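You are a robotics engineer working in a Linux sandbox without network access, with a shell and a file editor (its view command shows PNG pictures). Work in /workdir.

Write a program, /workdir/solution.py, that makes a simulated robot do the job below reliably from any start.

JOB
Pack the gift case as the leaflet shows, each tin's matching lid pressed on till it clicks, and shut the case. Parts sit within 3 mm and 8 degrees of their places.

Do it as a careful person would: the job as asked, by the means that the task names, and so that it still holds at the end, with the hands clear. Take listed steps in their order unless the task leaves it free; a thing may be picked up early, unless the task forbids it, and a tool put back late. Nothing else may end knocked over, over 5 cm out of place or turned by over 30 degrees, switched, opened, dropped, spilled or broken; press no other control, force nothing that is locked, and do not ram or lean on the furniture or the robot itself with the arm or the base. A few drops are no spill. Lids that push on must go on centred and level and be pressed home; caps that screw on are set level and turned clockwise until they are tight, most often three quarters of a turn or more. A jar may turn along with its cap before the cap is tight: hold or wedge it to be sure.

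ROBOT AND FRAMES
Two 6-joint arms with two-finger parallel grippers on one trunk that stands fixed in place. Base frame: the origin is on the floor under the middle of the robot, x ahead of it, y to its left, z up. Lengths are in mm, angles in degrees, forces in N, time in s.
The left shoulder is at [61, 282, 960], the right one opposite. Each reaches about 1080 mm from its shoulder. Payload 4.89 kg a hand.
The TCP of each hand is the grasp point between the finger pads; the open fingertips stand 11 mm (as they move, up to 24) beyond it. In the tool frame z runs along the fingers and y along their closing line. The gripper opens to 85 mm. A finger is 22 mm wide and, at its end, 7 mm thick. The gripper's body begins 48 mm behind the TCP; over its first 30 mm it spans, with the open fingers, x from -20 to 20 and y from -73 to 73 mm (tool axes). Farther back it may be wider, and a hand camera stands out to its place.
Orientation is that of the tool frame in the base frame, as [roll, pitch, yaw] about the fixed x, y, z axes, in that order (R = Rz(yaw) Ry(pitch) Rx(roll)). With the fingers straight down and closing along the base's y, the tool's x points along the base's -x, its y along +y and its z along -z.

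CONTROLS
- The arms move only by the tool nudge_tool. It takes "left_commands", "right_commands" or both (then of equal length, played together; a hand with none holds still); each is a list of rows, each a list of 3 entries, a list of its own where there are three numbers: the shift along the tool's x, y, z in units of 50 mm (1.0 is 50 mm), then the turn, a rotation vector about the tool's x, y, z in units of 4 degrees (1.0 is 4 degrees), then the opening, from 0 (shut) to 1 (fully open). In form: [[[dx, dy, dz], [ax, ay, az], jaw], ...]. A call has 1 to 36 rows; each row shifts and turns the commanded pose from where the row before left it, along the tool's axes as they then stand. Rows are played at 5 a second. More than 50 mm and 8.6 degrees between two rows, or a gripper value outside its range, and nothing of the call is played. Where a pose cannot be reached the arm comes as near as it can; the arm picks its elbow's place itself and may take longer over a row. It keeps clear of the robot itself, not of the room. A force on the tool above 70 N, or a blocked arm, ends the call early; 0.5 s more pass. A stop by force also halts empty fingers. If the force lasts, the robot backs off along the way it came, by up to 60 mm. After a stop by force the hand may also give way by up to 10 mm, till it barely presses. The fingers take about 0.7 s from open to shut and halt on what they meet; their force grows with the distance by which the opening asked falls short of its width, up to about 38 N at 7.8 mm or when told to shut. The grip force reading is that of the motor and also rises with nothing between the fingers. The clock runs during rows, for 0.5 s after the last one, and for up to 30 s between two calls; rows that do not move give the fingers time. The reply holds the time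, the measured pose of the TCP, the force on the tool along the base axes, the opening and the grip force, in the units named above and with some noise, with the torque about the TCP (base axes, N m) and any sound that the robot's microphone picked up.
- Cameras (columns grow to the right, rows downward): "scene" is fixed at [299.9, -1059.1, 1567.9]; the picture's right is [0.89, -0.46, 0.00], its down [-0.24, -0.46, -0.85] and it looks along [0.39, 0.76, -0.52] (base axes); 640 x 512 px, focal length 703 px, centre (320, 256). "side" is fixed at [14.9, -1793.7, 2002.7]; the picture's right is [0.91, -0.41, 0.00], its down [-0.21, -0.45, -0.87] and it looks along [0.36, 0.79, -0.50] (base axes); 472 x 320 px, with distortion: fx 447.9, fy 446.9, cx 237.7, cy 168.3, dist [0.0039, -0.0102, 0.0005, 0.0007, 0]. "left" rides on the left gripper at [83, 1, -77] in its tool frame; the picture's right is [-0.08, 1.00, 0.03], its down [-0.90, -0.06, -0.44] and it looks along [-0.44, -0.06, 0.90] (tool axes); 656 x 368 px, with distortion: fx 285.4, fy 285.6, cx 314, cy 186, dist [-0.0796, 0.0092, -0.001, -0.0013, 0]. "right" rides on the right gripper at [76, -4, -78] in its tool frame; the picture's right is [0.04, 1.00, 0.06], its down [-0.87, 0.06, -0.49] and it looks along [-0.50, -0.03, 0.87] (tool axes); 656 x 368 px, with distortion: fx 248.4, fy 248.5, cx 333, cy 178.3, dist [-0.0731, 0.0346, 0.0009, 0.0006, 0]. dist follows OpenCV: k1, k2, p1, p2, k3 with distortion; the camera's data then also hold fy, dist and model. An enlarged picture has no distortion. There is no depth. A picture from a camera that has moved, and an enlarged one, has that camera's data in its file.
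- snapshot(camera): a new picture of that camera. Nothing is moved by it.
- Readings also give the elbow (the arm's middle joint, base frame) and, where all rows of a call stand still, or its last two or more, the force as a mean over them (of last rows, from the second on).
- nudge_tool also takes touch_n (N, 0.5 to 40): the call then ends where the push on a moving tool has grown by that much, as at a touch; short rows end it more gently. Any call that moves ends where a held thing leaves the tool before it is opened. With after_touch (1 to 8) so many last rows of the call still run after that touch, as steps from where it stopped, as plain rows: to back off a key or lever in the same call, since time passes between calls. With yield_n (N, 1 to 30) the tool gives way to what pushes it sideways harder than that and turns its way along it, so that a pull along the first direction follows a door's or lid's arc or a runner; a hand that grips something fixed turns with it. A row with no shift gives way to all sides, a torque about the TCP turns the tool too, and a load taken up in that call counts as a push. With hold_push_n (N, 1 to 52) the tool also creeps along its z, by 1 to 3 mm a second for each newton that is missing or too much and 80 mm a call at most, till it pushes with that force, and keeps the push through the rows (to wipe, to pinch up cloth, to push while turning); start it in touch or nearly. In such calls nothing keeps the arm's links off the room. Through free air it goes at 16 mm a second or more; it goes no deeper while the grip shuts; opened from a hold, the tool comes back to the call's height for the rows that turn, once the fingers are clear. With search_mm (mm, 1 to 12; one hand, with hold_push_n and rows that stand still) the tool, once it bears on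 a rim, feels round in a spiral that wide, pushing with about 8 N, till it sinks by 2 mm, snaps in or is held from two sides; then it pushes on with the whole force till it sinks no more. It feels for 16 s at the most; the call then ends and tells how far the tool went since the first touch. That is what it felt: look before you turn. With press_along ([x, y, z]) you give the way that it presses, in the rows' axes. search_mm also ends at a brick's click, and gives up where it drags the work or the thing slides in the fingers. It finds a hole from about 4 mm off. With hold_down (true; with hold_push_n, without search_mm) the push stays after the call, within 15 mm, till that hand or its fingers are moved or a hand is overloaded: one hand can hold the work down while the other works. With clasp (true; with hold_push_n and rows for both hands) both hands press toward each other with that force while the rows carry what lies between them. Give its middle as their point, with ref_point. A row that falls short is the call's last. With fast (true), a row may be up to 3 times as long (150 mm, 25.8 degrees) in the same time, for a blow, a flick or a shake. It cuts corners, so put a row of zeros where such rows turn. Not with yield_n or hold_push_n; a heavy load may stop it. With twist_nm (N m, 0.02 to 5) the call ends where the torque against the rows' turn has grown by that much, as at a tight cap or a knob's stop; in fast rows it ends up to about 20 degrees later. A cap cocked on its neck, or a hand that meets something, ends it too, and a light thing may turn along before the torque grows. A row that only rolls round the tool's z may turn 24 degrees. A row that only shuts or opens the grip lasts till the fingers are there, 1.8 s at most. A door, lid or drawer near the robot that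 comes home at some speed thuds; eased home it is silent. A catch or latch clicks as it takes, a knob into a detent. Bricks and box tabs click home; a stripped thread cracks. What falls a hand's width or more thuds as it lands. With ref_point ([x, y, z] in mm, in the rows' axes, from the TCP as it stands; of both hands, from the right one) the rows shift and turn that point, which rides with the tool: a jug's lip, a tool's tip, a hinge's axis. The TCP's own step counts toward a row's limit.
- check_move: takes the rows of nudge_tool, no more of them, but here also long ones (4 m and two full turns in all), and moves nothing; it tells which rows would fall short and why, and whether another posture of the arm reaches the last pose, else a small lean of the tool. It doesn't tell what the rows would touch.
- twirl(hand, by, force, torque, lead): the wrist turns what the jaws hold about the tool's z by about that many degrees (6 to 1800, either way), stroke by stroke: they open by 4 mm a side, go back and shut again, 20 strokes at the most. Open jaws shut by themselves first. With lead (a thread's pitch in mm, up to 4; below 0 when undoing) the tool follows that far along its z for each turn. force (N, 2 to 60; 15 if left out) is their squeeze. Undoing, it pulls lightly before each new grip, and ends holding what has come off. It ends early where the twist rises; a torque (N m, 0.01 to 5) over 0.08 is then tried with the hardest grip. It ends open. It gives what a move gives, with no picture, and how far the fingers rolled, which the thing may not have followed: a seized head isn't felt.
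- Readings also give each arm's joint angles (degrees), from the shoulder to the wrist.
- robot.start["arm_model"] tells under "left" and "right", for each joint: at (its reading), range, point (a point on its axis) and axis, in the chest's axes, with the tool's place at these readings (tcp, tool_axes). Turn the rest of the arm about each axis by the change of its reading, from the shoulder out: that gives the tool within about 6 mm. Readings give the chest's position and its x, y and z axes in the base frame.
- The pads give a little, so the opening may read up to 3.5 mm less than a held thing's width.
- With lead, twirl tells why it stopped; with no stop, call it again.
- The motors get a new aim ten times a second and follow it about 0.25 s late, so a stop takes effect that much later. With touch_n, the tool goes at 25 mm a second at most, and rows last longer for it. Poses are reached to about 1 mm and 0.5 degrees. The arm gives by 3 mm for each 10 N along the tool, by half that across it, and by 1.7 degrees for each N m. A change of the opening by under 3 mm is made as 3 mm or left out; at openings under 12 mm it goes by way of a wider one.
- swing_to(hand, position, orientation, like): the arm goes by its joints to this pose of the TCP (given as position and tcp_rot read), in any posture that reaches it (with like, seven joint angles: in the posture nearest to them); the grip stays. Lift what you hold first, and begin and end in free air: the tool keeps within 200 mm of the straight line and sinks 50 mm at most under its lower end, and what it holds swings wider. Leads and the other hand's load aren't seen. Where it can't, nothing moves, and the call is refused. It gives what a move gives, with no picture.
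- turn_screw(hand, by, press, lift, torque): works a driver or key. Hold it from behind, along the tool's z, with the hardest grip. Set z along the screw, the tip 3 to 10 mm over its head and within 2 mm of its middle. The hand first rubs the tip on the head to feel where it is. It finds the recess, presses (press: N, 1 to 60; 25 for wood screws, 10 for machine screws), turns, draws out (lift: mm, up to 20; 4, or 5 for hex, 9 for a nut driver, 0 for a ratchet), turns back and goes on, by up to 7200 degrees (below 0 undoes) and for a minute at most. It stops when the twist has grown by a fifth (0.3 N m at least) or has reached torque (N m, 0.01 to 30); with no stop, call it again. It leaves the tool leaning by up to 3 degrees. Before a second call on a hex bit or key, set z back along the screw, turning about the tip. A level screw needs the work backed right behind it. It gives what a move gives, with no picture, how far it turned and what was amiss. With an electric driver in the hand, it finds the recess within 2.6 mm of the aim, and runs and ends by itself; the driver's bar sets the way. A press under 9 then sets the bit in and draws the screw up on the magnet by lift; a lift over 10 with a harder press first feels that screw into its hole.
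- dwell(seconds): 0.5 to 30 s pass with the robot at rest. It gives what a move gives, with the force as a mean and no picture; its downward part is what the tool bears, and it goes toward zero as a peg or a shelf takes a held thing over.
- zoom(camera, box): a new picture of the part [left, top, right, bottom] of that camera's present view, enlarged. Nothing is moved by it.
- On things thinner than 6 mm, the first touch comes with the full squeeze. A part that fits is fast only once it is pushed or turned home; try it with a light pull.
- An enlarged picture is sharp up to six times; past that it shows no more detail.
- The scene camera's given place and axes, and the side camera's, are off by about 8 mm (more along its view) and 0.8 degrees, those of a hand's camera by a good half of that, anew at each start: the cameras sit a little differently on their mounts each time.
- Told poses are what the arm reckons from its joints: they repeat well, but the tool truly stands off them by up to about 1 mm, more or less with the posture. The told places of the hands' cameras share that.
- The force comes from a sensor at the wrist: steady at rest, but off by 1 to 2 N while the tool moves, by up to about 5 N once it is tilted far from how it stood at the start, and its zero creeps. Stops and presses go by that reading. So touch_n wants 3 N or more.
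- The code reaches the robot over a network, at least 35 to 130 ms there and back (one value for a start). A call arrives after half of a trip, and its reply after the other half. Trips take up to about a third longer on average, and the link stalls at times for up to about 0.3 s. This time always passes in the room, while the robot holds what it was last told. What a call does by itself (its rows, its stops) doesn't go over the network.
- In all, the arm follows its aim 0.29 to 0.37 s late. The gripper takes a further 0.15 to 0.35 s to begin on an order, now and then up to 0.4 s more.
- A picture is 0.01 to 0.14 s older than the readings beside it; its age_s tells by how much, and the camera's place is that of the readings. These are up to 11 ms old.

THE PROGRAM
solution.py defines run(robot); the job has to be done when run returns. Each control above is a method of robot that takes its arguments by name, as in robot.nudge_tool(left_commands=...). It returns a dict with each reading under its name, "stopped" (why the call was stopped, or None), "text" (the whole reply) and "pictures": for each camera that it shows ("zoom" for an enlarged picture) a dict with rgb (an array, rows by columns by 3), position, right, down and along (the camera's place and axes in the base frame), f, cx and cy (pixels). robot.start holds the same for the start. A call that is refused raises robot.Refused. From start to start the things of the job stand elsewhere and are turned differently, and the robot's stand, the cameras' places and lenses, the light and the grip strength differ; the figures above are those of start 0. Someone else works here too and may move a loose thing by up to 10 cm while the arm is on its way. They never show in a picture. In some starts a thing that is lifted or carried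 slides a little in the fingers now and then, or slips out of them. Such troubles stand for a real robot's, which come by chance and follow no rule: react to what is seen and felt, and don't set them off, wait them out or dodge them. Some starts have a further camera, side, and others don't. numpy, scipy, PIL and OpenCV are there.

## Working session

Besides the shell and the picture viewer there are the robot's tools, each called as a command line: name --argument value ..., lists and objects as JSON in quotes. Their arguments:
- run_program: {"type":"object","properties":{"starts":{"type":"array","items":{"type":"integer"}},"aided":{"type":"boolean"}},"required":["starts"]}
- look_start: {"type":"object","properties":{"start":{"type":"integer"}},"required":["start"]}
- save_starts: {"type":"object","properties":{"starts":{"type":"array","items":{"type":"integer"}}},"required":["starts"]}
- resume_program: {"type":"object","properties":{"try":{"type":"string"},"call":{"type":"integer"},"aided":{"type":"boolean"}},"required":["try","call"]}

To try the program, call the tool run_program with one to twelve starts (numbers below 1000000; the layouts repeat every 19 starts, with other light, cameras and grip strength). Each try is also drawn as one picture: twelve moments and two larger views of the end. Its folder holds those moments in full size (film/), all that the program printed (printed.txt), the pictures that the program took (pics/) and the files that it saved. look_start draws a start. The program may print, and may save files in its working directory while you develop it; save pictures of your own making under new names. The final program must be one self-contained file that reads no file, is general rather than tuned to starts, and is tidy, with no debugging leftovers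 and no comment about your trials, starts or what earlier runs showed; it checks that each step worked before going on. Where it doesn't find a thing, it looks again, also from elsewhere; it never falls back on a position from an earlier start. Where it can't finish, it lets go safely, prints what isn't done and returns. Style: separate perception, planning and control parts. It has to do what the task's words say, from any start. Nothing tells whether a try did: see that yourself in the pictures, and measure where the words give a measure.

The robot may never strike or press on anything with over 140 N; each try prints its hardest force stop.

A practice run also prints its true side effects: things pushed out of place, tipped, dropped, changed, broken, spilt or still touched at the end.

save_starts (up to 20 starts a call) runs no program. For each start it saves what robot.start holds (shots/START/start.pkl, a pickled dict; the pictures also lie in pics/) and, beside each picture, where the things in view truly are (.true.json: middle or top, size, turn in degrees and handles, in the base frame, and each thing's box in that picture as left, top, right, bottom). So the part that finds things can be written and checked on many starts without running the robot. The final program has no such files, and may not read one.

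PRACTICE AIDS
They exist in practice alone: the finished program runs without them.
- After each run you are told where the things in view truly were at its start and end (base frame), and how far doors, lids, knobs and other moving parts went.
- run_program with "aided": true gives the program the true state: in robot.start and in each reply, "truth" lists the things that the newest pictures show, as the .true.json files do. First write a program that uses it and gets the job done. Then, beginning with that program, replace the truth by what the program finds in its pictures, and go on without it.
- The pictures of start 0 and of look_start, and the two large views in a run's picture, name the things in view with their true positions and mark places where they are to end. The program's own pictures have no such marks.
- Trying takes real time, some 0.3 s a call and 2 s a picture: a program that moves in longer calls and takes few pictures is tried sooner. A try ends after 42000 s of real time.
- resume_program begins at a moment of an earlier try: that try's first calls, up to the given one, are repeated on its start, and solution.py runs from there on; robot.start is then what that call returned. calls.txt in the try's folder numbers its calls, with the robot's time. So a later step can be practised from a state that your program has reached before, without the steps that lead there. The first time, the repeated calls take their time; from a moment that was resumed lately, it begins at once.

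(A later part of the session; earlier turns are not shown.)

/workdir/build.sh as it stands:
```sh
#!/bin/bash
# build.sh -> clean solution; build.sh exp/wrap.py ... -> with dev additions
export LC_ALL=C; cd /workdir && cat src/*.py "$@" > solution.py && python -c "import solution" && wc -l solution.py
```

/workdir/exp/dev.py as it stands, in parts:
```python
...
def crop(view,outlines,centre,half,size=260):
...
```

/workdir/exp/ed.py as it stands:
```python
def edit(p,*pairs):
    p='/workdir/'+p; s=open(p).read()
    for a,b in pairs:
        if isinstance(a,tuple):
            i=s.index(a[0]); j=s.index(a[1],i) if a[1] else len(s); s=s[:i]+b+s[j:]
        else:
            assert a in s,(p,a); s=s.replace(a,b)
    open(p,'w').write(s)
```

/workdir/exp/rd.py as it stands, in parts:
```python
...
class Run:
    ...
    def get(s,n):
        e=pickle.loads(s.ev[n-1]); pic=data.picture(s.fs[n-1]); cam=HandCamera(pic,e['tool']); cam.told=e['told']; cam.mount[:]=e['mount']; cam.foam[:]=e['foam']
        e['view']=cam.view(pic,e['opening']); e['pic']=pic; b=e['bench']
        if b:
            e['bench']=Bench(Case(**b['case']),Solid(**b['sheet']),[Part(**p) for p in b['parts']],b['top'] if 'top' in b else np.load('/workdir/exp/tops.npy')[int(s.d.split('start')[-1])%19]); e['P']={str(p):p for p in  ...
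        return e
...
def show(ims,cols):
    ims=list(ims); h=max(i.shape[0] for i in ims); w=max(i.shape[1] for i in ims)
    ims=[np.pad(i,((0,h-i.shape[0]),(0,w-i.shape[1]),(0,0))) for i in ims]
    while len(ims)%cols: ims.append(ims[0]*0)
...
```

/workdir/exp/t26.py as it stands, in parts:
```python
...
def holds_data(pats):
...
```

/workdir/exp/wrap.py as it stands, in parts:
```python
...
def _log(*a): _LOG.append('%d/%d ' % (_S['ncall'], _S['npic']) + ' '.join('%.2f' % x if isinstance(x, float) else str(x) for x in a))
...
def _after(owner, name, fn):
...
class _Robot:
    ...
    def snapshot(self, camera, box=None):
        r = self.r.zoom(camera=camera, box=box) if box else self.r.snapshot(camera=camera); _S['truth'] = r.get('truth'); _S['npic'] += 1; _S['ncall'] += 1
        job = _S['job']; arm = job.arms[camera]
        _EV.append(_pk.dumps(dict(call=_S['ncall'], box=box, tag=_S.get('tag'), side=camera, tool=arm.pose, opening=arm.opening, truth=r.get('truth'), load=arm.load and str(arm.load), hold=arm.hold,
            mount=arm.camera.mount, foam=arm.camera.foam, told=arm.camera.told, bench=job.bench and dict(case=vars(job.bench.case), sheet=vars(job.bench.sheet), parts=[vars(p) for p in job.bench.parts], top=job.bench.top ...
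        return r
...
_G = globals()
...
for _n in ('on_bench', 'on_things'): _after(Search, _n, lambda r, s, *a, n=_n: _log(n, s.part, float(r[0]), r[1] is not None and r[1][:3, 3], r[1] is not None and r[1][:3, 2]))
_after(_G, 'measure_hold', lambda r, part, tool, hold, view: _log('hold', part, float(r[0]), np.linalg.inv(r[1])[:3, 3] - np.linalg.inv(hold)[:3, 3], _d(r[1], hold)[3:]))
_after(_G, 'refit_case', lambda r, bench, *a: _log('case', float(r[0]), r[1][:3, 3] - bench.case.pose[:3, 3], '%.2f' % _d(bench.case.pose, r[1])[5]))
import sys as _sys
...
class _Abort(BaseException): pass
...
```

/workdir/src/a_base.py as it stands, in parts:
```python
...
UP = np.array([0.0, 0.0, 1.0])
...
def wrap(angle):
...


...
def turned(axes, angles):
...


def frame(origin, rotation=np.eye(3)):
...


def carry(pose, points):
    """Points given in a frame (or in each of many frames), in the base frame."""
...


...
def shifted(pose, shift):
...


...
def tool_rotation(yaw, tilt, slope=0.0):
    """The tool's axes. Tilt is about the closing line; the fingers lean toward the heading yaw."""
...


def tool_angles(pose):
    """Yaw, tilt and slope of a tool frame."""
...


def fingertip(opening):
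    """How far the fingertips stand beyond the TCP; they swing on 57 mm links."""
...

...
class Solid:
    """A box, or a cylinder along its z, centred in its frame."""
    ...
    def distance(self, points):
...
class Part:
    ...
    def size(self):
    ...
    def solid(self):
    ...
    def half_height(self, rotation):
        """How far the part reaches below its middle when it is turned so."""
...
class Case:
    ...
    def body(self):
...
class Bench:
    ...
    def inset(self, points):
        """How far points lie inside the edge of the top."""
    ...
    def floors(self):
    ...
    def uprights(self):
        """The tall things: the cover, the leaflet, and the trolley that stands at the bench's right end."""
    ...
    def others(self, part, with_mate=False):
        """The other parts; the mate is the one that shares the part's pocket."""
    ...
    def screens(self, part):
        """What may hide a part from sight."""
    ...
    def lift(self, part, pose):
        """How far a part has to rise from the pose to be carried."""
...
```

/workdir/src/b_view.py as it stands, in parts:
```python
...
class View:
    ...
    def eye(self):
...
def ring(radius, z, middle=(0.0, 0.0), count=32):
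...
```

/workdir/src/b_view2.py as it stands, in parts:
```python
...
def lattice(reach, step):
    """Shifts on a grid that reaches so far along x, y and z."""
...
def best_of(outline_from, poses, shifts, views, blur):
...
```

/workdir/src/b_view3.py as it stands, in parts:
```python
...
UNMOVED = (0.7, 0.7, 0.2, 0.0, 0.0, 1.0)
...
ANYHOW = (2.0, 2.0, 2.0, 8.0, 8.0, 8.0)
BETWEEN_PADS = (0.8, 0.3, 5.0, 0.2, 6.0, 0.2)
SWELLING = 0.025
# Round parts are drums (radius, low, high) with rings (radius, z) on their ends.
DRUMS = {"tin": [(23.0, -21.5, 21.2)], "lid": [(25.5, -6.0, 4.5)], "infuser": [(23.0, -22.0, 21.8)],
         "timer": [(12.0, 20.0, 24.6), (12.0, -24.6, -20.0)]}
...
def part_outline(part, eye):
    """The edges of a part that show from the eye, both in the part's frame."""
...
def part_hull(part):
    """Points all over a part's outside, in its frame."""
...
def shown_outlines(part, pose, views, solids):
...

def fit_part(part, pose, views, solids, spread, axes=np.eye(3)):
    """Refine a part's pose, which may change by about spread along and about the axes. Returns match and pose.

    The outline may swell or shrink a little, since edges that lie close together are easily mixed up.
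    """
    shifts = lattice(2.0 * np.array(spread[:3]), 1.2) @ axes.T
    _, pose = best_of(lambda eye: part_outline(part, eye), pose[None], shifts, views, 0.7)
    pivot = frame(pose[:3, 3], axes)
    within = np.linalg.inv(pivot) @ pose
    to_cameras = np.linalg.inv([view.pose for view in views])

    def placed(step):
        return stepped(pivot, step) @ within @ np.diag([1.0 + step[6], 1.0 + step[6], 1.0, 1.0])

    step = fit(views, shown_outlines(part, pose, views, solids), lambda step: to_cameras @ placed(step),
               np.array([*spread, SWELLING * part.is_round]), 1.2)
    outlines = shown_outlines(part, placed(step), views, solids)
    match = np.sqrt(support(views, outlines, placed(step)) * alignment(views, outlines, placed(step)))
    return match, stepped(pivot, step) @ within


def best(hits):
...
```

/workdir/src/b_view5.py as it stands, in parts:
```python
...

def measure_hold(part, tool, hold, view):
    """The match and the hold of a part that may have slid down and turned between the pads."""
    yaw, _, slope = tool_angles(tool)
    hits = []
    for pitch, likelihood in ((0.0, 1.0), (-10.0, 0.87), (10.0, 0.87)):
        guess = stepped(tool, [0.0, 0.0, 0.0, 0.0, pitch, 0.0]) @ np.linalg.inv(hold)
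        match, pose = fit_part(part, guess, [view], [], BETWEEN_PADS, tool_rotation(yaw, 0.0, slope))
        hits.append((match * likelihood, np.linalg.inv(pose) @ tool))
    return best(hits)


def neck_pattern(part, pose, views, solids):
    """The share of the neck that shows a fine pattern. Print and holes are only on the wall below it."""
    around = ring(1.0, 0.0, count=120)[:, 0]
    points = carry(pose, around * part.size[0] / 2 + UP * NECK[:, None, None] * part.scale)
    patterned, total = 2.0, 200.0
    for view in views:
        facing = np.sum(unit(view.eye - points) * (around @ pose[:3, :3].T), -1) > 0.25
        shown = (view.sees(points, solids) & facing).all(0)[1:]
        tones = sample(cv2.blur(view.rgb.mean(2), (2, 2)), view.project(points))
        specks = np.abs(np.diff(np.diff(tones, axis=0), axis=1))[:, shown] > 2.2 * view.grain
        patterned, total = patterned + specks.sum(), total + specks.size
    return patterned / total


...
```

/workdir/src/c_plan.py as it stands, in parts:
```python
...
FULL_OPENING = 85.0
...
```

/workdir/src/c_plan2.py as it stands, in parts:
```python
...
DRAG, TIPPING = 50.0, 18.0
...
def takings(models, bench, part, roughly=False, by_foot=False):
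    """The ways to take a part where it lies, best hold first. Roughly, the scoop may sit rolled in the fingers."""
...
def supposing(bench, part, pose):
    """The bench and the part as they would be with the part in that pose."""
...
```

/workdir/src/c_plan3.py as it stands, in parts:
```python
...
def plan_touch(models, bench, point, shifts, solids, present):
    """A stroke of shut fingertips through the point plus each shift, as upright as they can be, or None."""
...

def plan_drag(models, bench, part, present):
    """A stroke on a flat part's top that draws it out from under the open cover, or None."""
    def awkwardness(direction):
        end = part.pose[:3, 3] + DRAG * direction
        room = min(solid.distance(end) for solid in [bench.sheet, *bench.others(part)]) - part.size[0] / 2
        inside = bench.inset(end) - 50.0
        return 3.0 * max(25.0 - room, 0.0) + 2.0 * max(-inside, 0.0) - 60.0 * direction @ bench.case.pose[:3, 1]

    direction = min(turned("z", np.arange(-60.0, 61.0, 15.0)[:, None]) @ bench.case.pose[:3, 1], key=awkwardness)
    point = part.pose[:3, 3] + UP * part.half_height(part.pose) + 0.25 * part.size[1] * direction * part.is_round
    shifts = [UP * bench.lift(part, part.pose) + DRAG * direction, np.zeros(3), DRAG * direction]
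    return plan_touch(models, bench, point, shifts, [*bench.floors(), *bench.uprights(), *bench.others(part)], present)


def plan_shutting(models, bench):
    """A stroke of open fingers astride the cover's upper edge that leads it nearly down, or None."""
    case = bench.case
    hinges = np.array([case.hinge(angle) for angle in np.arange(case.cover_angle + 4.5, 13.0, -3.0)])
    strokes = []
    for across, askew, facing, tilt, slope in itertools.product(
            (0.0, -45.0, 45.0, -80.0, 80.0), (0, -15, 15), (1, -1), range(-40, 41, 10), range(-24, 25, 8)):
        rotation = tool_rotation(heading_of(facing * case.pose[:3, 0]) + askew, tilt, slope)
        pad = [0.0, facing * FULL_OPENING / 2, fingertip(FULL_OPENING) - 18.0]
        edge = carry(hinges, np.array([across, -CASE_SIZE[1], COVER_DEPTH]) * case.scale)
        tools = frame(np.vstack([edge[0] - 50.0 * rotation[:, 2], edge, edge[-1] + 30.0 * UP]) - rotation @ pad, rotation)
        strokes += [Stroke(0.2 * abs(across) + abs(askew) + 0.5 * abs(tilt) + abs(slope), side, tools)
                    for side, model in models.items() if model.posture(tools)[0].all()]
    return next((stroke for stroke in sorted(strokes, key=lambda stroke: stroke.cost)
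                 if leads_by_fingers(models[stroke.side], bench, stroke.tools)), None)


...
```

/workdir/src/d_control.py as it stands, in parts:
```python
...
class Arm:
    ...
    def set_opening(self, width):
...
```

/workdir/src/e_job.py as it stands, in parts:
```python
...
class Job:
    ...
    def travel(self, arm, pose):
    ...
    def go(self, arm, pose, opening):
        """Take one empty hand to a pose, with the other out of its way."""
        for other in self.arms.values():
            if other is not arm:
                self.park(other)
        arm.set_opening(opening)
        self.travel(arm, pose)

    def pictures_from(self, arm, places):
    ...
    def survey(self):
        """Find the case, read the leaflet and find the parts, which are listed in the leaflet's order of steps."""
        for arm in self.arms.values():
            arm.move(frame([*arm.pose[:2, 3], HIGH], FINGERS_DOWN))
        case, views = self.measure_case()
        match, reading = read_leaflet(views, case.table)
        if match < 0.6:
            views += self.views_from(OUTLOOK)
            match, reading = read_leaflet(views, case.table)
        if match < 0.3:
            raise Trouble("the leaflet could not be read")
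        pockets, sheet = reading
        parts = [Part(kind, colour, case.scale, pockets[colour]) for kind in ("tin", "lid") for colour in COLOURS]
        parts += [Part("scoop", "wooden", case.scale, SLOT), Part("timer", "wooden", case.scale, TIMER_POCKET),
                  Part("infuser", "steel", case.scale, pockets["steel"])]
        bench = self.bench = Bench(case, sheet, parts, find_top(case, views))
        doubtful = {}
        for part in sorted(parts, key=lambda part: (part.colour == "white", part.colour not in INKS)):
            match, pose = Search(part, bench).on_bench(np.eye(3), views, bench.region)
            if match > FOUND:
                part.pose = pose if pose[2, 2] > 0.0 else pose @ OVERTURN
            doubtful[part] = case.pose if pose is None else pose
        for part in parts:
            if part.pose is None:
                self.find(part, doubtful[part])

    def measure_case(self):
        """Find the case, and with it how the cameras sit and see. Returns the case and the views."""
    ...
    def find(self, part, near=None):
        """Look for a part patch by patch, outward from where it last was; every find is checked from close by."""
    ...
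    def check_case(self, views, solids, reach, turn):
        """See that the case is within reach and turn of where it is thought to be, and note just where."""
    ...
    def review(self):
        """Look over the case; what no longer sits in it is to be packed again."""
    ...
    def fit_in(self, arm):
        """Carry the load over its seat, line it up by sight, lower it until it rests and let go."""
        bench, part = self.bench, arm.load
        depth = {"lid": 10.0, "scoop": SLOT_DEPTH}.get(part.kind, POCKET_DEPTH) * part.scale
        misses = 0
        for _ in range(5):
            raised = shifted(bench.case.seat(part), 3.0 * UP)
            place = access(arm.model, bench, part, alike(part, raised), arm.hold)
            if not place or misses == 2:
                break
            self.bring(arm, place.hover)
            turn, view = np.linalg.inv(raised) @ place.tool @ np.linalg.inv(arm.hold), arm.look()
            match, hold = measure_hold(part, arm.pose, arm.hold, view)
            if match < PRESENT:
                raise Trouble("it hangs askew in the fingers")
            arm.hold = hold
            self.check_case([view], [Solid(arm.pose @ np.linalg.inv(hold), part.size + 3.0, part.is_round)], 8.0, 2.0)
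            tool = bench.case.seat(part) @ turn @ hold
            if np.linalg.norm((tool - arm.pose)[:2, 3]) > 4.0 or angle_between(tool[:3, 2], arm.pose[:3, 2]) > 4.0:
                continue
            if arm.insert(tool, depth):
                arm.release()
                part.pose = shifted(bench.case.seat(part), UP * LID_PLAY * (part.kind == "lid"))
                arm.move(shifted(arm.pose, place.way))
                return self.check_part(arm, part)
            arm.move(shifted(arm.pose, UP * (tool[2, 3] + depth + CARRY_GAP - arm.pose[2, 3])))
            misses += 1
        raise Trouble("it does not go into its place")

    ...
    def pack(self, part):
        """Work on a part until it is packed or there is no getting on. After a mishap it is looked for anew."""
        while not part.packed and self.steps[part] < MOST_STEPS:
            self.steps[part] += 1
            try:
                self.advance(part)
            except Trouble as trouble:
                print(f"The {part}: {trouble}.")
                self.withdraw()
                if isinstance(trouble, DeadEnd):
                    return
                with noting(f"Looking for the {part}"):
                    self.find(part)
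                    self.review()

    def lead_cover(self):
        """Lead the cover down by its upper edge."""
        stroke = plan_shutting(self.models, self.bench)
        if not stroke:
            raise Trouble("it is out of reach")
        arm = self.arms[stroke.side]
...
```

View /workdir/view/m.png

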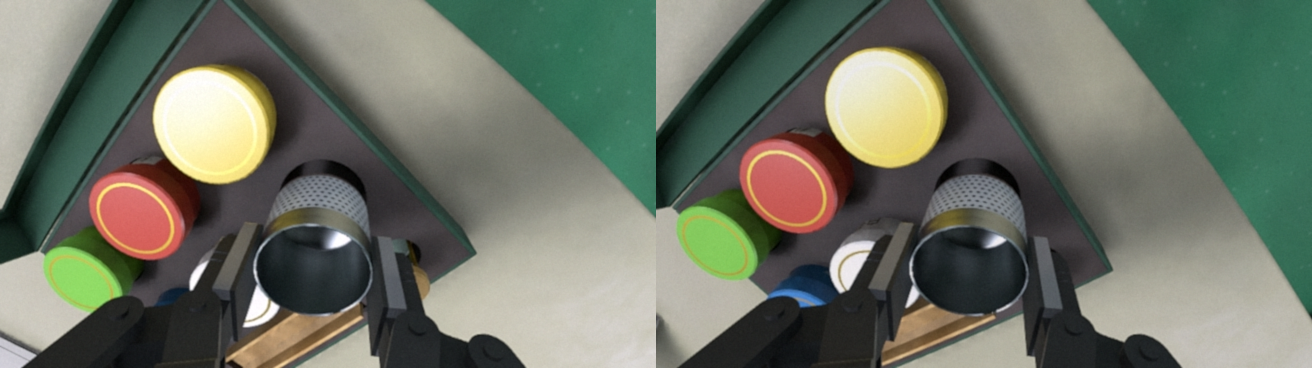

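```bash
cd /workdir/exp && export OMP_NUM_THREADS=1 && cat > ins.py <<'EOF'
"""insertion depths and hold changes from logs"""
import re,glob,sys,numpy as np
from collections import defaultdict
np.set_printoptions(precision=1,suppress=True,linewidth=200)
H=defaultdict(list); D=defaultdict(list); N=defaultdict(list)
v=lambda s:np.array(s.split(),float)
for f in sorted(sum((glob.glob('/workdir/runs/%s*/log.txt'%p) for p in sys.argv[1:]),[])):
    L=open(f).read().split('\n')
    for i,l in enumerate(L):
        m=re.match(r'\S+ hold \w+ (\w+) (\S+) \[(.*?)\] \[(.*?)\]',l)
        if not m: continue
        H[m[1]].append(np.r_[v(m[3]),v(m[4])[1]]); t=[]
        for k in L[i+1:i+10]:
            if ' hold ' in k or 'TROUBLE' in k: break
            q=re.match(r'\S+\s+[lr] \d+ (touch=\S+ )?\[(.*?)\] F \[(.*?)\]',k)
            if q: t.append((bool(q[1]),v(q[2]),v(q[3])))
            if sum(a for a,*_ in t)==2: D[m[1]].append((t[-2][1][2]-t[-1][1][2]-3,f.split('/')[-2][9:]+':'+l.split()[0],np.linalg.norm((t[-1][1]-t[-2][1])[:2]),np.linalg.norm((t[-1][2]-t[-2][2])[:2]),len(t)-2)); break
for k in H:
    h=np.array(H[k]); d=np.array([x[0] for x in D[k]]); print(k,len(h),'median',np.median(h,0),'abs90',np.percentile(abs(h),90,axis=0),'depth %.1f'%np.median(d),'drift,F,settles',np.mean([x[2:] for x in D[k]],0),['%.1f@%s'%x[:2] for x in D[k] if x[0]<np.median(d)-4])
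    print('   big',*h[(abs(h)>[1.6,1,3,3]).any(1)])
EOF
python ins.py 016 019; python ins.py 018 | grep -v big; cat t26.py
```

```text
tin 50 median [0.  0.  0.3 0.3] abs90 [1.1 0.3 2.  0.7] depth 20.6 drift,F,settles [0.6 0.6 1.7] []
   big [ 0.4 -0.1  7.4  0.7] [ 0.3 -0.1  4.   0.2]
lid 54 median [-0.2  0.   0.2 -0.3] abs90 [1.2 0.2 1.7 0.8] depth 7.8 drift,F,settles [0.6 0.5 2.1] ['1.4@27:106/31', '1.7@30:154/39']
   big [ 3.4  0.  -3.6 -0.5] [-1.4  0.2  2.1 -6. ] [ -0.9   0.1 -10.9   0. ]
scoop 11 median [ 0.1  0.   0.2 -0.7] abs90 [0.4 0.2 1.  1. ] depth 9.1 drift,F,settles [0.7 0.5 2.2] ['-0.9@2:213/51']
   big [ 1.4  0.1 -3.5  1.1]
timer 10 median [-0.6  0.1  0.6 -0.4] abs90 [1.3 0.2 1.3 0.7] depth 22.1 drift,F,settles [0.4 0.6 1.6] []
   big
infuser 13 median [-1.4  0.   1.4 -0.8] abs90 [1.5 0.2 1.8 1.5] depth 22.1 drift,F,settles [0.6 0.6 1.5] ['7.0@12:294/72', '6.8@31:301/71', '7.7@31:309/72']
   big [-2.5 -0.1  1.4 -0.7]
tin 38 median [ 0.2  0.  -0.1  0.1] abs90 [1.9 0.3 2.6 2.8] depth 20.4 drift,F,settles [0.4 0.6 1.5] ['-0.5@21:175/63']
lid 43 median [ 0.1  0.1 -0.2 -0.2] abs90 [ 4.   0.2  6.  10.2] depth 7.9 drift,F,settles [0.5 0.5 1.4] ['-2.5@21:412/134', '0.1@23:456/164']
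scoop 3 median [ 0.2 -0.1  0.6 -0.7] abs90 [0.8 0.1 1.6 0.7] depth 9.2 drift,F,settles [0.9 0.4 2.7] []
timer 2 median [ 0.2  0.1 -0.3 -0.2] abs90 [1.  0.1 0.9 0.3] depth 21.1 drift,F,settles [0.2 0.5 0.5] []
infuser 16 median [-1.3  0.   1.2 -0.1] abs90 [4.1 0.2 5.2 1.7] depth 3.9 drift,F,settles [0.4 0.6 1.8] []
"""hold errors (tool frame x,z) before and after measure_hold, first hover picture of each carry"""
from rd import *
import os
from collections import defaultdict
def holds_data(pats):
    for d in sorted(sum((glob.glob('/workdir/runs/'+p) for p in pats),[])):
        r=Run(os.path.basename(d)); E=[pickle.loads(e) for e in r.ev]
        for n in range(2,len(E)+1):
            if E[n-1]['load'] and not E[n-2]['load'] and E[n-1]['truth']:
                e=r.get(n); p=e['P'][e['load']]; pose=e['tool']@np.linalg.inv(e['hold'])
                t=min([t for t in e['truth'] if t['name'].endswith(p.kind)],key=lambda t:np.linalg.norm(t['centre']-pose[:3,3]),default=None)
                if t and t['tilt']<45 and np.linalg.norm(t['centre']-pose[:3,3])<15: yield '%s:%d'%(d[14:17]+d.split('start')[-1],n),e,p,carry(np.linalg.inv(e['tool']),t['centre'])
if __name__=='__main__':
    D=defaultdict(list)
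    for k,e,p,c in holds_data(sys.argv[1:]):
        m,h=measure_hold(p,e['tool'],e['hold'],e['view']); a=np.linalg.inv(e['hold'])[:3,3]-c; b=np.linalg.inv(h)[:3,3]-c
        D[p.kind].append(np.r_[m,a[::2],b[::2]])
        if max(np.abs(a).max(),np.abs(b).max())>2.2: print(k,p,'%.2f'%m,a[::2].round(1),b[::2].round(1),end=' | ')
    for k,v in D.items(): v=np.array(v); print('\n',k,len(v),'min m %.2f'%v[:,0].min(),'median',np.median(v,0).round(1)[1:],'mad',(1.5*np.median(np.abs(v-np.median(v,0)),0)).round(1)[1:],end='')
```

```bash
cd /workdir/exp && export OMP_NUM_THREADS=1 OPENBLAS_NUM_THREADS=1 && cat > t29.py <<'EOF'
from t26 import *
import dev
data_=list(holds_data(['016*','018*']))
def mh(part,tool,hold,view,spread):
    yaw,_,slope=tool_angles(tool)
    m,pose=fit_part(part,tool@np.linalg.inv(hold),[view],[],spread,tool_rotation(yaw,0.,slope)); return m,pose
for name,sp in [('prior',None),('now',BETWEEN_PADS),('x.1',(0.1,0.3,5,.2,6,.2)),('x.1p.5',(0.1,0.3,5,.2,.5,.2)),('x0p0',(0.0,0.3,5,.2,0,.2)),('z0p0',(0.8,0.3,0,.2,0,.2)),('z.1p.5',(0.8,0.3,0.1,.2,0.5,.2))]:
    D=defaultdict(list)
    for k,e,p,c in data_:
        pose=e['tool']@np.linalg.inv(e['hold']); m=0
        if np.abs(np.linalg.inv(e['hold'])[:3,3]-c).max()>2.5: continue
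        if sp: m,pose=mh(p,e['tool'],e['hold'],e['view'],sp)
        R=tool_rotation(tool_angles(e['tool'])[0],0.); D[p.kind].append(np.r_[m,((pose[:3,3]-carry(e['tool'],c))@R)[::2]])
    print('%-7s'%name,*['%s %d m%.2f x%+.1f±%.2f z%+.1f±%.1f |'%(k,len(v),np.mean(v,0)[0],np.mean(v,0)[1],np.std(v,0)[1],np.mean(v,0)[2],np.std(v,0)[2]) for k,v in D.items()])
EOF
python t29.py
```

```text
prior   tin 37 m0.00 x-0.4±0.67 z-0.3±0.8 | lid 37 m0.00 x-0.4±0.71 z+0.0±1.1 | scoop 7 m0.00 x+0.0±0.47 z-0.9±0.9 | timer 5 m0.00 x+0.7±0.44 z-0.1±0.7 | infuser 10 m0.00 x+0.8±0.87 z-0.3±0.7 |
now     tin 37 m0.64 x-0.2±0.72 z-0.2±1.0 | lid 37 m0.67 x-0.7±0.75 z+0.2±1.4 | scoop 7 m0.49 x+0.5±0.74 z-0.9±0.9 | timer 5 m0.48 x-0.2±0.81 z+0.9±0.4 | infuser 10 m0.58 x-0.8±0.76 z+0.8±1.0 |
x.1     tin 37 m0.64 x-0.4±0.67 z-0.2±1.8 | lid 37 m0.67 x-0.4±0.71 z-0.0±1.2 | scoop 7 m0.49 x+0.1±0.47 z-0.3±0.9 | timer 5 m0.47 x+0.7±0.44 z-0.1±0.8 | infuser 10 m0.56 x+0.8±0.86 z-0.5±1.0 |
x.1p.5  tin 37 m0.64 x-0.4±0.67 z-0.2±1.8 | lid 37 m0.67 x-0.4±0.71 z+0.1±1.2 | scoop 7 m0.49 x+0.1±0.47 z-0.4±0.8 | timer 5 m0.47 x+0.7±0.44 z-0.1±0.8 | infuser 10 m0.54 x+0.8±0.87 z-0.3±1.0 |
x0p0    tin 37 m0.63 x-0.4±0.67 z-0.3±1.8 | lid 37 m0.66 x-0.4±0.71 z+0.1±1.2 | scoop 7 m0.48 x+0.0±0.47 z-0.4±0.7 | timer 5 m0.46 x+0.7±0.44 z-0.0±0.8 | infuser 10 m0.53 x+0.8±0.87 z-0.3±1.0 |
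z0p0    tin 37 m0.62 x-0.2±0.68 z-0.3±0.8 | lid 37 m0.66 x-0.4±0.85 z+0.0±1.1 | scoop 7 m0.48 x+0.6±0.59 z-0.9±0.9 | timer 5 m0.46 x+0.7±0.36 z-0.1±0.7 | infuser 10 m0.53 x+0.5±0.87 z-0.3±0.7 |
z.1p.5  tin 37 m0.63 x-0.1±0.67 z-0.3±0.8 | lid 37 m0.67 x-0.4±0.84 z+0.0±1.1 | scoop 7 m0.49 x+0.5±0.61 z-0.9±0.9 | timer 5 m0.47 x+0.6±0.37 z-0.1±0.7 | infuser 10 m0.54 x+0.4±0.86 z-0.3±0.7 |
```

```bash
cd /workdir/exp && export OMP_NUM_THREADS=1 && sed -n 8,22p dev.py && python - <<'EOF'
from rd import *
r=Run('019_start31'); ims=[]
for n in (70,71,75):
    e=r.get(n); p=e['P']['steel infuser']; v=e['view']
    pose=e['tool']@np.linalg.inv(e['hold']) if e['load'] else fit_part(p,p.pose,[v],[],UNMOVED)[1]
    o=carry(pose,shown_outlines(p,pose,[v],[])[0]); ims.append(crop(v,[o],pose[:3,3],38,420))
show(ims,3)
EOF
```

```text
def draw(view,outlines,k=2,box=None,col=(0,0,255)):
    im=cv2.resize(np.clip(view.rgb,0,255).astype(np.uint8)[...,::-1],None,fx=k,fy=k,interpolation=cv2.INTER_CUBIC)
    for o in outlines:
        if len(o)==0: continue
        for p in (view.project(o.mean(1) if o.ndim==3 else o)+0.5)*k-0.5:
            if np.abs(p).max()<1e4: cv2.circle(im,tuple(int(x) for x in np.round(p*16)),16,col,-1,cv2.LINE_AA,4)
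    return im
def crop(view,outlines,centre,half,size=260):
    uv=view.project(np.asarray(centre,float)); w=view.pixels_per_mm(np.asarray(centre,float))*half; k=size/2/w
    M=np.array([[1/k,0,uv[0]-w],[0,1/k,uv[1]-w]])
    im=cv2.warpAffine(np.clip(view.rgb,0,255).astype(np.uint8)[...,::-1].copy(),M,(size,size),flags=cv2.INTER_CUBIC|cv2.WARP_INVERSE_MAP)
    for o,col in zip(outlines,[(255,0,255),(255,255,0),(0,0,255)]*9):
        if len(o)==0: continue
        for p in (view.project(o.mean(1) if o.ndim==3 else o)-uv+w)*k:
            if np.abs(p).max()<1e4: cv2.circle(im,tuple(int(x) for x in np.round(p*16)),18,col,-1,cv2.LINE_AA,4)
```

View /workdir/view/m.png

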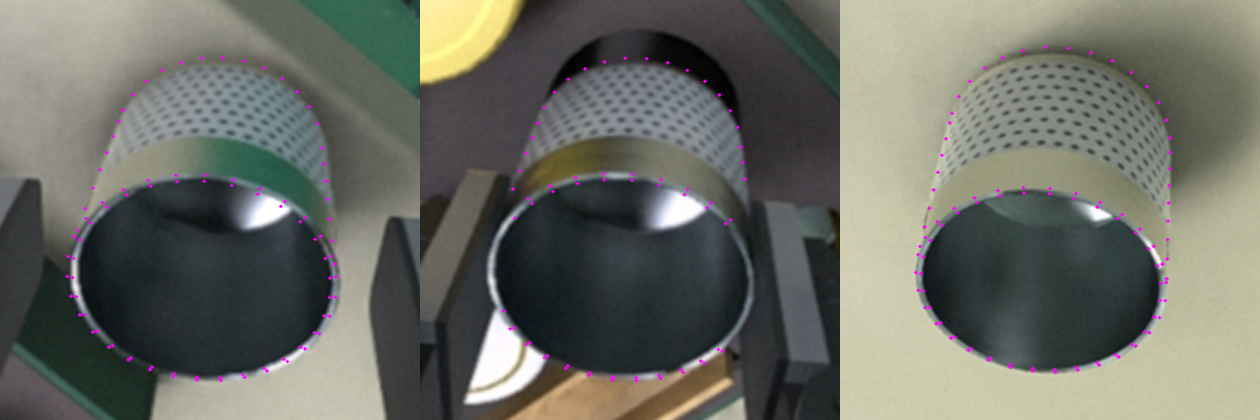

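```bash
cd /workdir/exp && export OMP_NUM_THREADS=1 OPENBLAS_NUM_THREADS=1 && cat > t30.py <<'EOF'
"""consistency of the fit at the grasp and in the hand, for variants of a part's model"""
from rd import *
import os
def pairs(kind,pats=('016*','018*','019*')):
    for d in sorted(sum((glob.glob('/workdir/runs/'+p) for p in pats),[])):
        r=Run(os.path.basename(d)); E=[pickle.loads(e) for e in r.ev]
        for n in range(2,len(E)+1):
            if (E[n-1]['load'] or '').endswith(kind) and not E[n-2]['load']:
                a,b=r.get(n-1),r.get(n); p=a['P'][b['load']]
                if p.pose[2,2]>.999 and p.pose[2,3]<a['bench'].case.table+p.size[2]*.6: yield a,b,p
def test(P,label):
    R=[]
    for a,b,p in P:
        m,pose=fit_part(p,p.pose,[a['view']],a['bench'].screens(p),UNMOVED)
        held=np.linalg.inv(b['hold']); held[::2,3]=(np.linalg.inv(a['tool'])@pose)[::2,3]
        m2,h=measure_hold(p,b['tool'],np.linalg.inv(held),b['view']); d=np.linalg.inv(h)[:3,3]-held[:3,3]
        t=min([t for t in a['truth'] or [] if t['name'].endswith(p.kind)],key=lambda t:np.linalg.norm(t['centre']-pose[:3,3]),default=None)
        R.append([m,m2,d[0],d[2],(pose[:3,3]-t['centre'])@a['tool'][:3,0] if t else np.nan])
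    R=np.array(R); print(label,len(R),'m,m2,dx,dz,xerr',np.nanmedian(R,0).round(2),'mad',(1.5*np.nanmedian(abs(R-np.nanmedian(R,0)),0)).round(2))
if __name__=='__main__':
    np.set_printoptions(precision=2)
    P=list(pairs('infuser'))
    for lo in(-22,-20,-19,-18):
        DRUMS['infuser']=[(23.,lo,21.8)]; test(P,lo)
    for k in('timer','tin','lid','scoop'): test(list(pairs(k,('016*','019*'))),k)
EOF
python t30.py; cd ..; for a in "27 106" "30 154"; do set -- $a; awk -F/ -v n=$2 '$1>=n-3 && $1<=n+13' runs/019_start$1/log.txt | tr -s ' ' | cut -c1-100; done
```

```text
-22 14 m,m2,dx,dz,xerr [ 0.58  0.6  -1.42  1.42  0.39] mad [0.04 0.02 0.13 0.32 0.3 ]
-20 14 m,m2,dx,dz,xerr [ 0.6   0.64 -0.95  0.9   0.39] mad [0.02 0.01 0.76 0.73 0.4 ]
-19 14 m,m2,dx,dz,xerr [ 0.61  0.66 -0.66  0.72  0.37] mad [0.02 0.01 0.84 1.04 0.48]
-18 14 m,m2,dx,dz,xerr [ 0.62  0.67 -0.14  0.46  0.44] mad [0.04 0.02 0.18 0.63 0.48]
timer 10 m,m2,dx,dz,xerr [ 0.55  0.46 -0.95  0.88  0.55] mad [0.02 0.06 0.58 0.54 0.29]
tin 50 m,m2,dx,dz,xerr [ 0.66  0.65 -0.08  0.4  -0.08] mad [0.03 0.03 0.26 0.51 0.69]
lid 50 m,m2,dx,dz,xerr [ 0.78  0.74 -0.08  0.24 -0.24] mad [0.05 0.04 0.99 0.96 1.03]
scoop 11 m,m2,dx,dz,xerr [ 0.55  0.53  0.1   0.22 -0.22] mad [0.03 0.02 0.37 0.62 0.41]
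103/30 l 2 [ 709.7 -216.7 764.6] F [-0.4 -0.3 0.4] w 46.80 
104/30 l 36 [797.5 133.4 825.7] F [-0.1 -0.3 0.3] w 46.80 
105/30 l 7 [851.1 175.7 823.1] F [-0.1 -0.1 -0.1] w 46.80 
106/31 hold white lid 0.71 [-1. 0. 1.4] [ 0. -0.3 0. ]
106/31 case 0.74 [-0. 0.3 0.1] -0.03
106/31 case 0.74 [-0. 0.3 0.1] -0.03
107/31 l 3 touch=6.0 [852.2 176.5 817.1] F [ 0. -0.2 0.4] w 46.80 
108/31 l 2 [851.2 176.8 817.3] F [ 0.5 -0.6 0.6] w 46.80 
109/31 l 2 [852. 175.5 816.1] F [-0.1 0. 0.3] w 46.80 
110/31 l 2 [851. 175.7 816.9] F [ 0.1 -0.2 0. ] w 46.80 
111/31 l 10 touch=6.0 [851.8 175.7 812.5] F [ 0.5 -0.2 0.2] w 46.80 stopped in row 5 (left hand): th
112/31 l 3 [851.9 175.8 824.9] F [ 0. -0.6 -0.3] w 46.80 
113/31 l 4 [851.1 176.4 837.6] F [ 0.2 0.1 -0.6] w 46.80 
114/32 hold white lid 0.73 [ 1.3 -0.4 -1.4] [ 0. -1.9 0. ]
114/32 case 0.74 [-0. -0. 0.] 0.00
114/32 case 0.74 [-0. -0. 0.] 0.00
115/32 l 6 touch=6.0 [853.3 175.6 815.7] F [ 0.2 -0.1 0.3] w 46.80 
116/32 l 10 touch=6.0 [853.7 175.6 805.1] F [-0.1 0.1 1.6] w 46.80 stopped in row 8 (left hand): the
117/32 l 2 [853.6 175.6 805.1] F [ 0.1 -0.1 0.6] w 54.00 
118/32 l 3 [853. 175.7 835.3] F [ 0.2 -0.4 -0.3] w 54.00 
119/33 seen is_there white lid 0.69 [0.1 0.1 0. ] [ 0. 0. -0.1]
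151/38 seen is_there yellow lid 0.80 [0.1 0.3 0. ] [0. 0. 0.]
152/38 r 2 [ 612.5 -114.8 768.4] F [ 0. -0.9 0.5] w 50.80 
153/38 r 31 [835.2 -68.6 834.5] F [-0.2 -0.7 -0.4] w 50.80 
154/39 hold yellow lid 0.73 [-0.9 0.2 0.9] [-0. -0.3 0. ]
154/39 case 0.53 [0.1 0.6 0.1] -0.04
154/39 case 0.57 [ 0.3 3.5 -0.1] 0.07
155/39 r 4 touch=6.0 [835.1 -68.8 824.8] F [ 0.2 -0.5 0.3] w 50.80 
156/39 r 2 [835.1 -68.8 824.9] F [ 0. -0.2 -0.1] w 50.80 
157/39 r 2 [834. -68.7 824.7] F [0.1 0. 0.1] w 50.80 
158/39 r 2 [834.3 -69.5 824.9] F [ 0.2 -0.3 0.1] w 50.80 
159/39 r 10 touch=6.0 [834.7 -69.4 820.2] F [ 0.4 -0.6 -0.1] w 50.80 stopped in row 5 (right hand): 
160/39 r 3 [834.6 -69.5 832.4] F [-0.1 -0.5 0.1] w 50.80 
161/39 r 4 [834.8 -68.5 844.5] F [ 0.1 -0.2 -0.2] w 50.80 
162/40 hold yellow lid 0.66 [-1.4 0.2 2.1] [ 0. -6. 0.]
162/40 case 0.58 [-0.1 -0.3 0. ] 0.01
162/40 case 0.55 [-0. 1.8 -0.1] 0.06
163/40 r 5 [835.1 -68.7 838.4] F [-0.1 -0.4 -0.2] w 50.80 
164/41 hold yellow lid 0.72 [ 1.5 -0.3 -1.9] [ 0. -0.1 0. ]
164/41 case 0.60 [0. 0. 0.1] 0.01
164/41 case 0.61 [0.1 1.9 0. ] 0.34
165/41 r 4 touch=6.0 [836.8 -68.2 825.2] F [-0.1 0.4 0.1] w 50.80 
166/41 r 2 [836.8 -68.2 825. ] F [0.1 0.3 0.1] w 50.80 
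167/41 r 2 [836.6 -67.2 824.8] F [ 0.4 -0.3 -0.3] w 50.80 
```

```bash
cd /workdir/exp && export OMP_NUM_THREADS=1 OPENBLAS_NUM_THREADS=1 && sed -i 's/"infuser": \[(23.0, -22.0, 21.8)\]/"infuser": [(23.0, -18.0, 21.8)]/' ../src/b_view3.py && python - <<'EOF'
from t30 import *
ims=[]
P=list(pairs('lid',('019_start27','019_start30')))
for a,b,p in [P[0],P[3],P[7]]:
    ims.append(crop(a['view'],[carry(q:=fit_part(p,p.pose,[a['view']],[],UNMOVED)[1],shown_outlines(p,q,[a['view']],[])[0])],q[:3,3],33,400))
for a,b,p in [P[0],P[3],P[7]]:
    q=b['tool']@np.linalg.inv(b['hold']); ims.append(crop(b['view'],[carry(q,shown_outlines(p,q,[b['view']],[])[0])],q[:3,3],33,400))
show([i[40:360] for i in ims],3)
EOF
```

```text
(no output)
```

View /workdir/view/m.png

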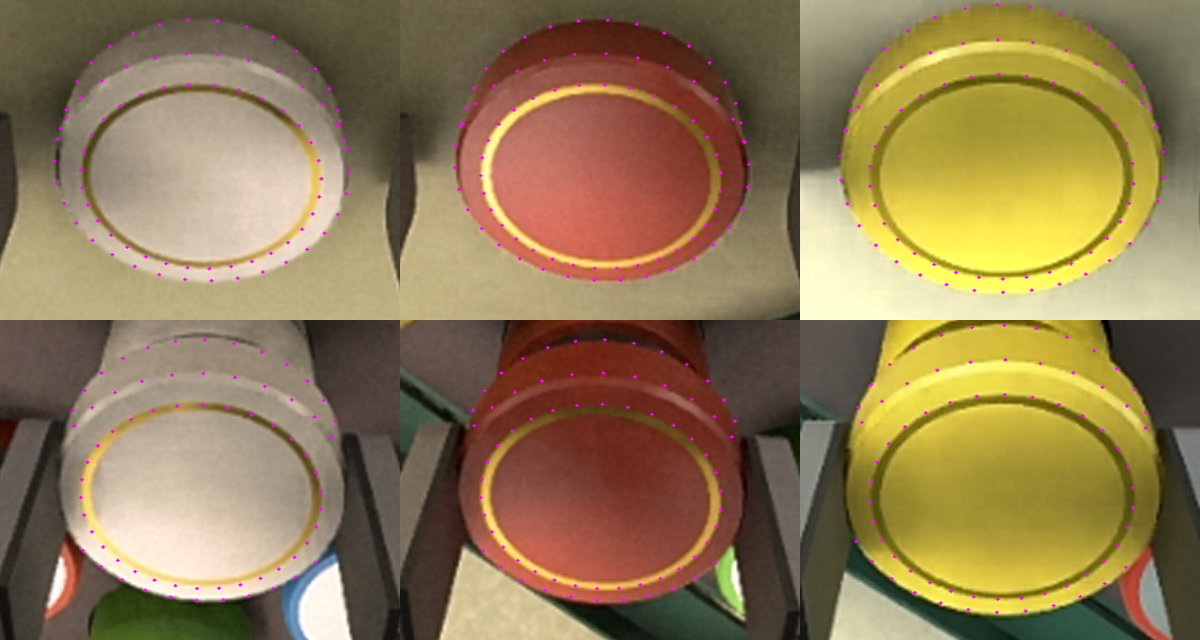

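```bash
cd /workdir/exp && export OMP_NUM_THREADS=1 OPENBLAS_NUM_THREADS=1 && python - <<'EOF'
from ed import edit
edit('src/b_view3.py',
('BETWEEN_PADS = (0.8, 0.3, 5.0, 0.2, 6.0, 0.2)\n',''),
('''def fit_part(part, pose, views, solids, spread, axes=np.eye(3)):
    """Refine a part's pose, which may change by about spread along and about the axes. Returns match and pose.
''','''def fit_part(part, pose, views, solids, spread, pivot=None):
    """Refine a part's pose, which may change by spread along and about the pivot's axes. Returns match and pose.
'''),
('''    shifts = lattice(2.0 * np.array(spread[:3]), 1.2) @ axes.T
    _, pose = best_of(lambda eye: part_outline(part, eye), pose[None], shifts, views, 0.7)
    pivot = frame(pose[:3, 3], axes)
    within = np.linalg.inv(pivot) @ pose
''','''    pivot = frame(pose[:3, 3]) if pivot is None else pivot
    within = np.linalg.inv(pivot) @ pose
    shifts = lattice(2.0 * np.array(spread[:3]), 1.2) @ pivot[:3, :3].T
    _, pose = best_of(lambda eye: part_outline(part, eye), pose[None], shifts, views, 0.7)
    pivot = pose @ np.linalg.inv(within)
'''))
edit('src/b_view5.py',(('def measure_hold','def neck_pattern'),'''def measure_hold(part, tool, hold, view, is_knocked):
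    """The match and the hold of a part that may have slid down and turned between the pads; if knocked, also aside."""
    yaw, _, slope = tool_angles(tool)
    pinch = frame(carry(tool, [0.0, 0.0, fingertip(part.size[1]) - 7.0]), tool_rotation(yaw, 0.0, slope))
    spread = (0.8 if is_knocked else 0.12, 0.3, 5.0, 0.2, 6.0, 0.2)
    hits = []
    for pitch, likelihood in ((0.0, 1.0), (-10.0, 0.87), (10.0, 0.87)):
        guess = pinch @ frame([0, 0, 0], turned("y", pitch)) @ np.linalg.inv(pinch) @ tool @ np.linalg.inv(hold)
        match, pose = fit_part(part, guess, [view], [], spread, pinch)
        hits.append((match * likelihood, np.linalg.inv(pose) @ tool))
    return best(hits)


'''))
edit('src/c_plan3.py',(('def plan_drag','def plan_shutting'),'''def plan_drag(models, bench, part, present):
    """A stroke on the top of a part that no grip can get at, to draw it toward where one can; or None."""
    solids = [bench.case.body(), *bench.uprights(), *bench.others(part)]
    hull = carry(part.pose, part_hull(part))

    def is_takeable(shift):
        return any(takings(models, *supposing(bench, part, shifted(part.pose, shift)), by_foot=part.pose[2, 2] < -0.3))

    def room(direction):
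        gaps = [solid.distance(hull + share * DRAG * direction).min() for solid in solids for share in (0.3, 0.6, 1.0)]
        return min(*gaps, bench.inset(hull + DRAG * direction).min() - 15.0)

    def merit(direction):
        return min(room(direction), 25.0) + 20.0 * direction @ bench.case.pose[:3, 1]

    directions = ring(1.0, 0.0, count=24).mean(1)
    if part.is_round and abs(part.pose[2, 2]) < 0.5:
        directions = directions[np.abs(directions @ part.pose[:3, 2]) > 0.98]
    for direction in sorted(directions, key=merit, reverse=True) * (not is_takeable(0.0)):
        point = part.pose[:3, 3] + UP * part.half_height(part.pose) + 0.25 * part.size[1] * direction * part.is_round
        shifts = [UP * bench.lift(part, part.pose) + DRAG * direction, np.zeros(3), DRAG * direction]
        stroke = room(direction) > 1.0 and plan_touch(models, bench, point, shifts, [*bench.floors(), *solids], present)
        if stroke and any(is_takeable(strokes * DRAG * direction) for strokes in (1, 2)):
            return stroke
    return None


'''))
edit('src/e_job.py',
('measure_hold(part, arm.pose, arm.hold, view)','measure_hold(part, arm.pose, arm.hold, view, misses > 0)'),
('''            self.check_case([view], [Solid(arm.pose @ np.linalg.inv(hold), part.size + 3.0, part.is_round)], 8.0, 2.0)
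''','''            load = Solid(arm.pose @ np.linalg.inv(hold), part.size + 3.0, part.is_round)
            self.check_case([view], [load], 8.0 * misses, 2.0 * misses)
'''),
('''        if part.pose is None:
            self.find(part)
        if part.pose is None:
            raise DeadEnd''','''        if part.pose is None:
            raise DeadEnd'''),
('''            self.review()
            if all(part.packed for part in parts):
                break
''','''            self.review()
            if all(part.packed for part in parts):
                break
            for part in parts:
                if part.pose is None:
                    self.find(part)
'''))
edit('exp/wrap.py',("lambda r, part, tool, hold, view:","lambda r, part, tool, hold, *a:"),
("_S['npic'] += 1; _S['ncall'] += 1\n","_S['npic'] += 1; _S['ncall'] += 1\n        if _time.time() - _S.setdefault('t0', _time.time()) > _G.get('_LIMIT', 2400): raise _Abort()\n"),
("_after(_G, 'refit_case', lambda r, bench, *a: _log(","_after(_G, 'refit_case', lambda r, bench, *a: (len(a) < 3 or a[2]) and _log("))
edit('exp/t30.py',("b['view']); d=","b['view'],False); d="),("    for lo in(-22,-20,-19,-18):\n        DRUMS['infuser']=[(23.,lo,21.8)]; test(P,lo)","    test(P,'inf')"))
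EOF
python t30.py; cd ..; ./build.sh exp/wrap.py && exp/mk 0 0 1 2 3 4 5 6 7 8 9 10 11 12 13 14 15 16 17 18 | tr '\n' '|'
```

```text
inf 14 m,m2,dx,dz,xerr [0.62 0.66 0.02 0.05 0.44] mad [0.04 0.01 0.08 0.37 0.48]
timer 10 m,m2,dx,dz,xerr [ 0.55  0.46 -0.13  0.11  0.55] mad [0.02 0.06 0.09 0.34 0.29]
tin 50 m,m2,dx,dz,xerr [ 0.66  0.65  0.06  0.19 -0.08] mad [0.03 0.03 0.08 0.51 0.69]
lid 50 m,m2,dx,dz,xerr [ 0.78  0.74 -0.01  0.09 -0.24] mad [0.05 0.04 0.04 0.41 1.03]
scoop 11 m,m2,dx,dz,xerr [ 0.55  0.53 -0.09  0.27 -0.22] mad [0.03 0.03 0.11 0.47 0.41]
2151 solution.py
0 ok 172 1481 27s|1 ok 174 1547 31s|2 ok 173 1564 31s|3 ok 180 1593 32s|4 ok 178 1690 32s|5 ok 186 1764 38s|6 ok 174 1569 30s|7 ok 173 1478 26s|8 ok 173 1547 33s|9 ok 173 1550 27s|10 ok 180 1817 37s|11 ok 173 1482 25s|12 ok 188 1844 37s hit cover@go<views_of<find<drag:green lid; hit cover@rise<travel<go<views_of<find<drag:green lid; hit cover@travel<go<views_of<find<drag:green lid;|13 ok 188 1839 35s|14 ok 170 1439 28s|15 ok 178 1752 34s|16 ok 190 2046 45s|17 ok 180 1838 31s|18 ok 176 1498 22s|
```

```bash
cd /workdir/exp && export OMP_NUM_THREADS=1 OPENBLAS_NUM_THREADS=1 && python - <<'EOF'
from ed import edit
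edit('src/e_job.py',('''        """Take one empty hand to a pose, with the other out of its way."""
''','''        """Take one empty hand to a pose, with the other out of its way. It opens wider only once it is there."""
'''),('''        arm.set_opening(opening)
        self.travel(arm, pose)
''','''        arm.set_opening(min(opening, arm.jaw * FULL_OPENING))
        self.travel(arm, pose)
        arm.set_opening(opening)
'''))
EOF
cd ..; ./build.sh exp/wrap.py && exp/mk 0 12 13 16 5 | tr '\n' '|'; W=420 exp/mk 0.25 20 21 22 23 24 25 26 27
```

```text
2152 solution.py
12 ok 188 1844 38s|13 ok 188 1843 34s|16 ok 190 2047 45s|5 ok 186 1763 35s|20 ok 226 2172 46s drop(white tin 180) drop(red tin 0) drop(wooden scoop 0)
21 ok 218 2058 44s drop(white tin 0 on case) drop(blue lid 0 on case) drop(green lid 0)
22 ok 269 2795 60s drop(white lid 180 on case) [The white lid: it is not where it should be.] drop(blue lid 0 on case) drop(wooden scoop 180) drop(steel infuser 90) drop(steel infuser 0)
23 ok 261 2806 60s drop(blue lid 0) drop(blue lid 180) [The blue lid: it is not where it should be.] drop(steel infuser 180 on case) drop(steel infuser 90)
24 ok 311 3328 80s drop(green tin 0 on case) hit green tin@rise<withdraw:green tin; drop(blue lid 180) [The blue lid: it is not where it should be.] drop(blue lid 0) drop(blue lid 0 on case) drop(wooden scoop 0) drop(wooden scoop 180)
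25 ok 202 1872 35s drop(white tin 0) drop(blue tin 0 on case)
26 ok 230 2155 41s drop(blue tin 0 on case) drop(green lid 0) drop(wooden scoop 0 on case) drop(steel infuser 90)
27 ok 212 2029 46s drop(yellow tin 90) drop(wooden scoop 180)
```

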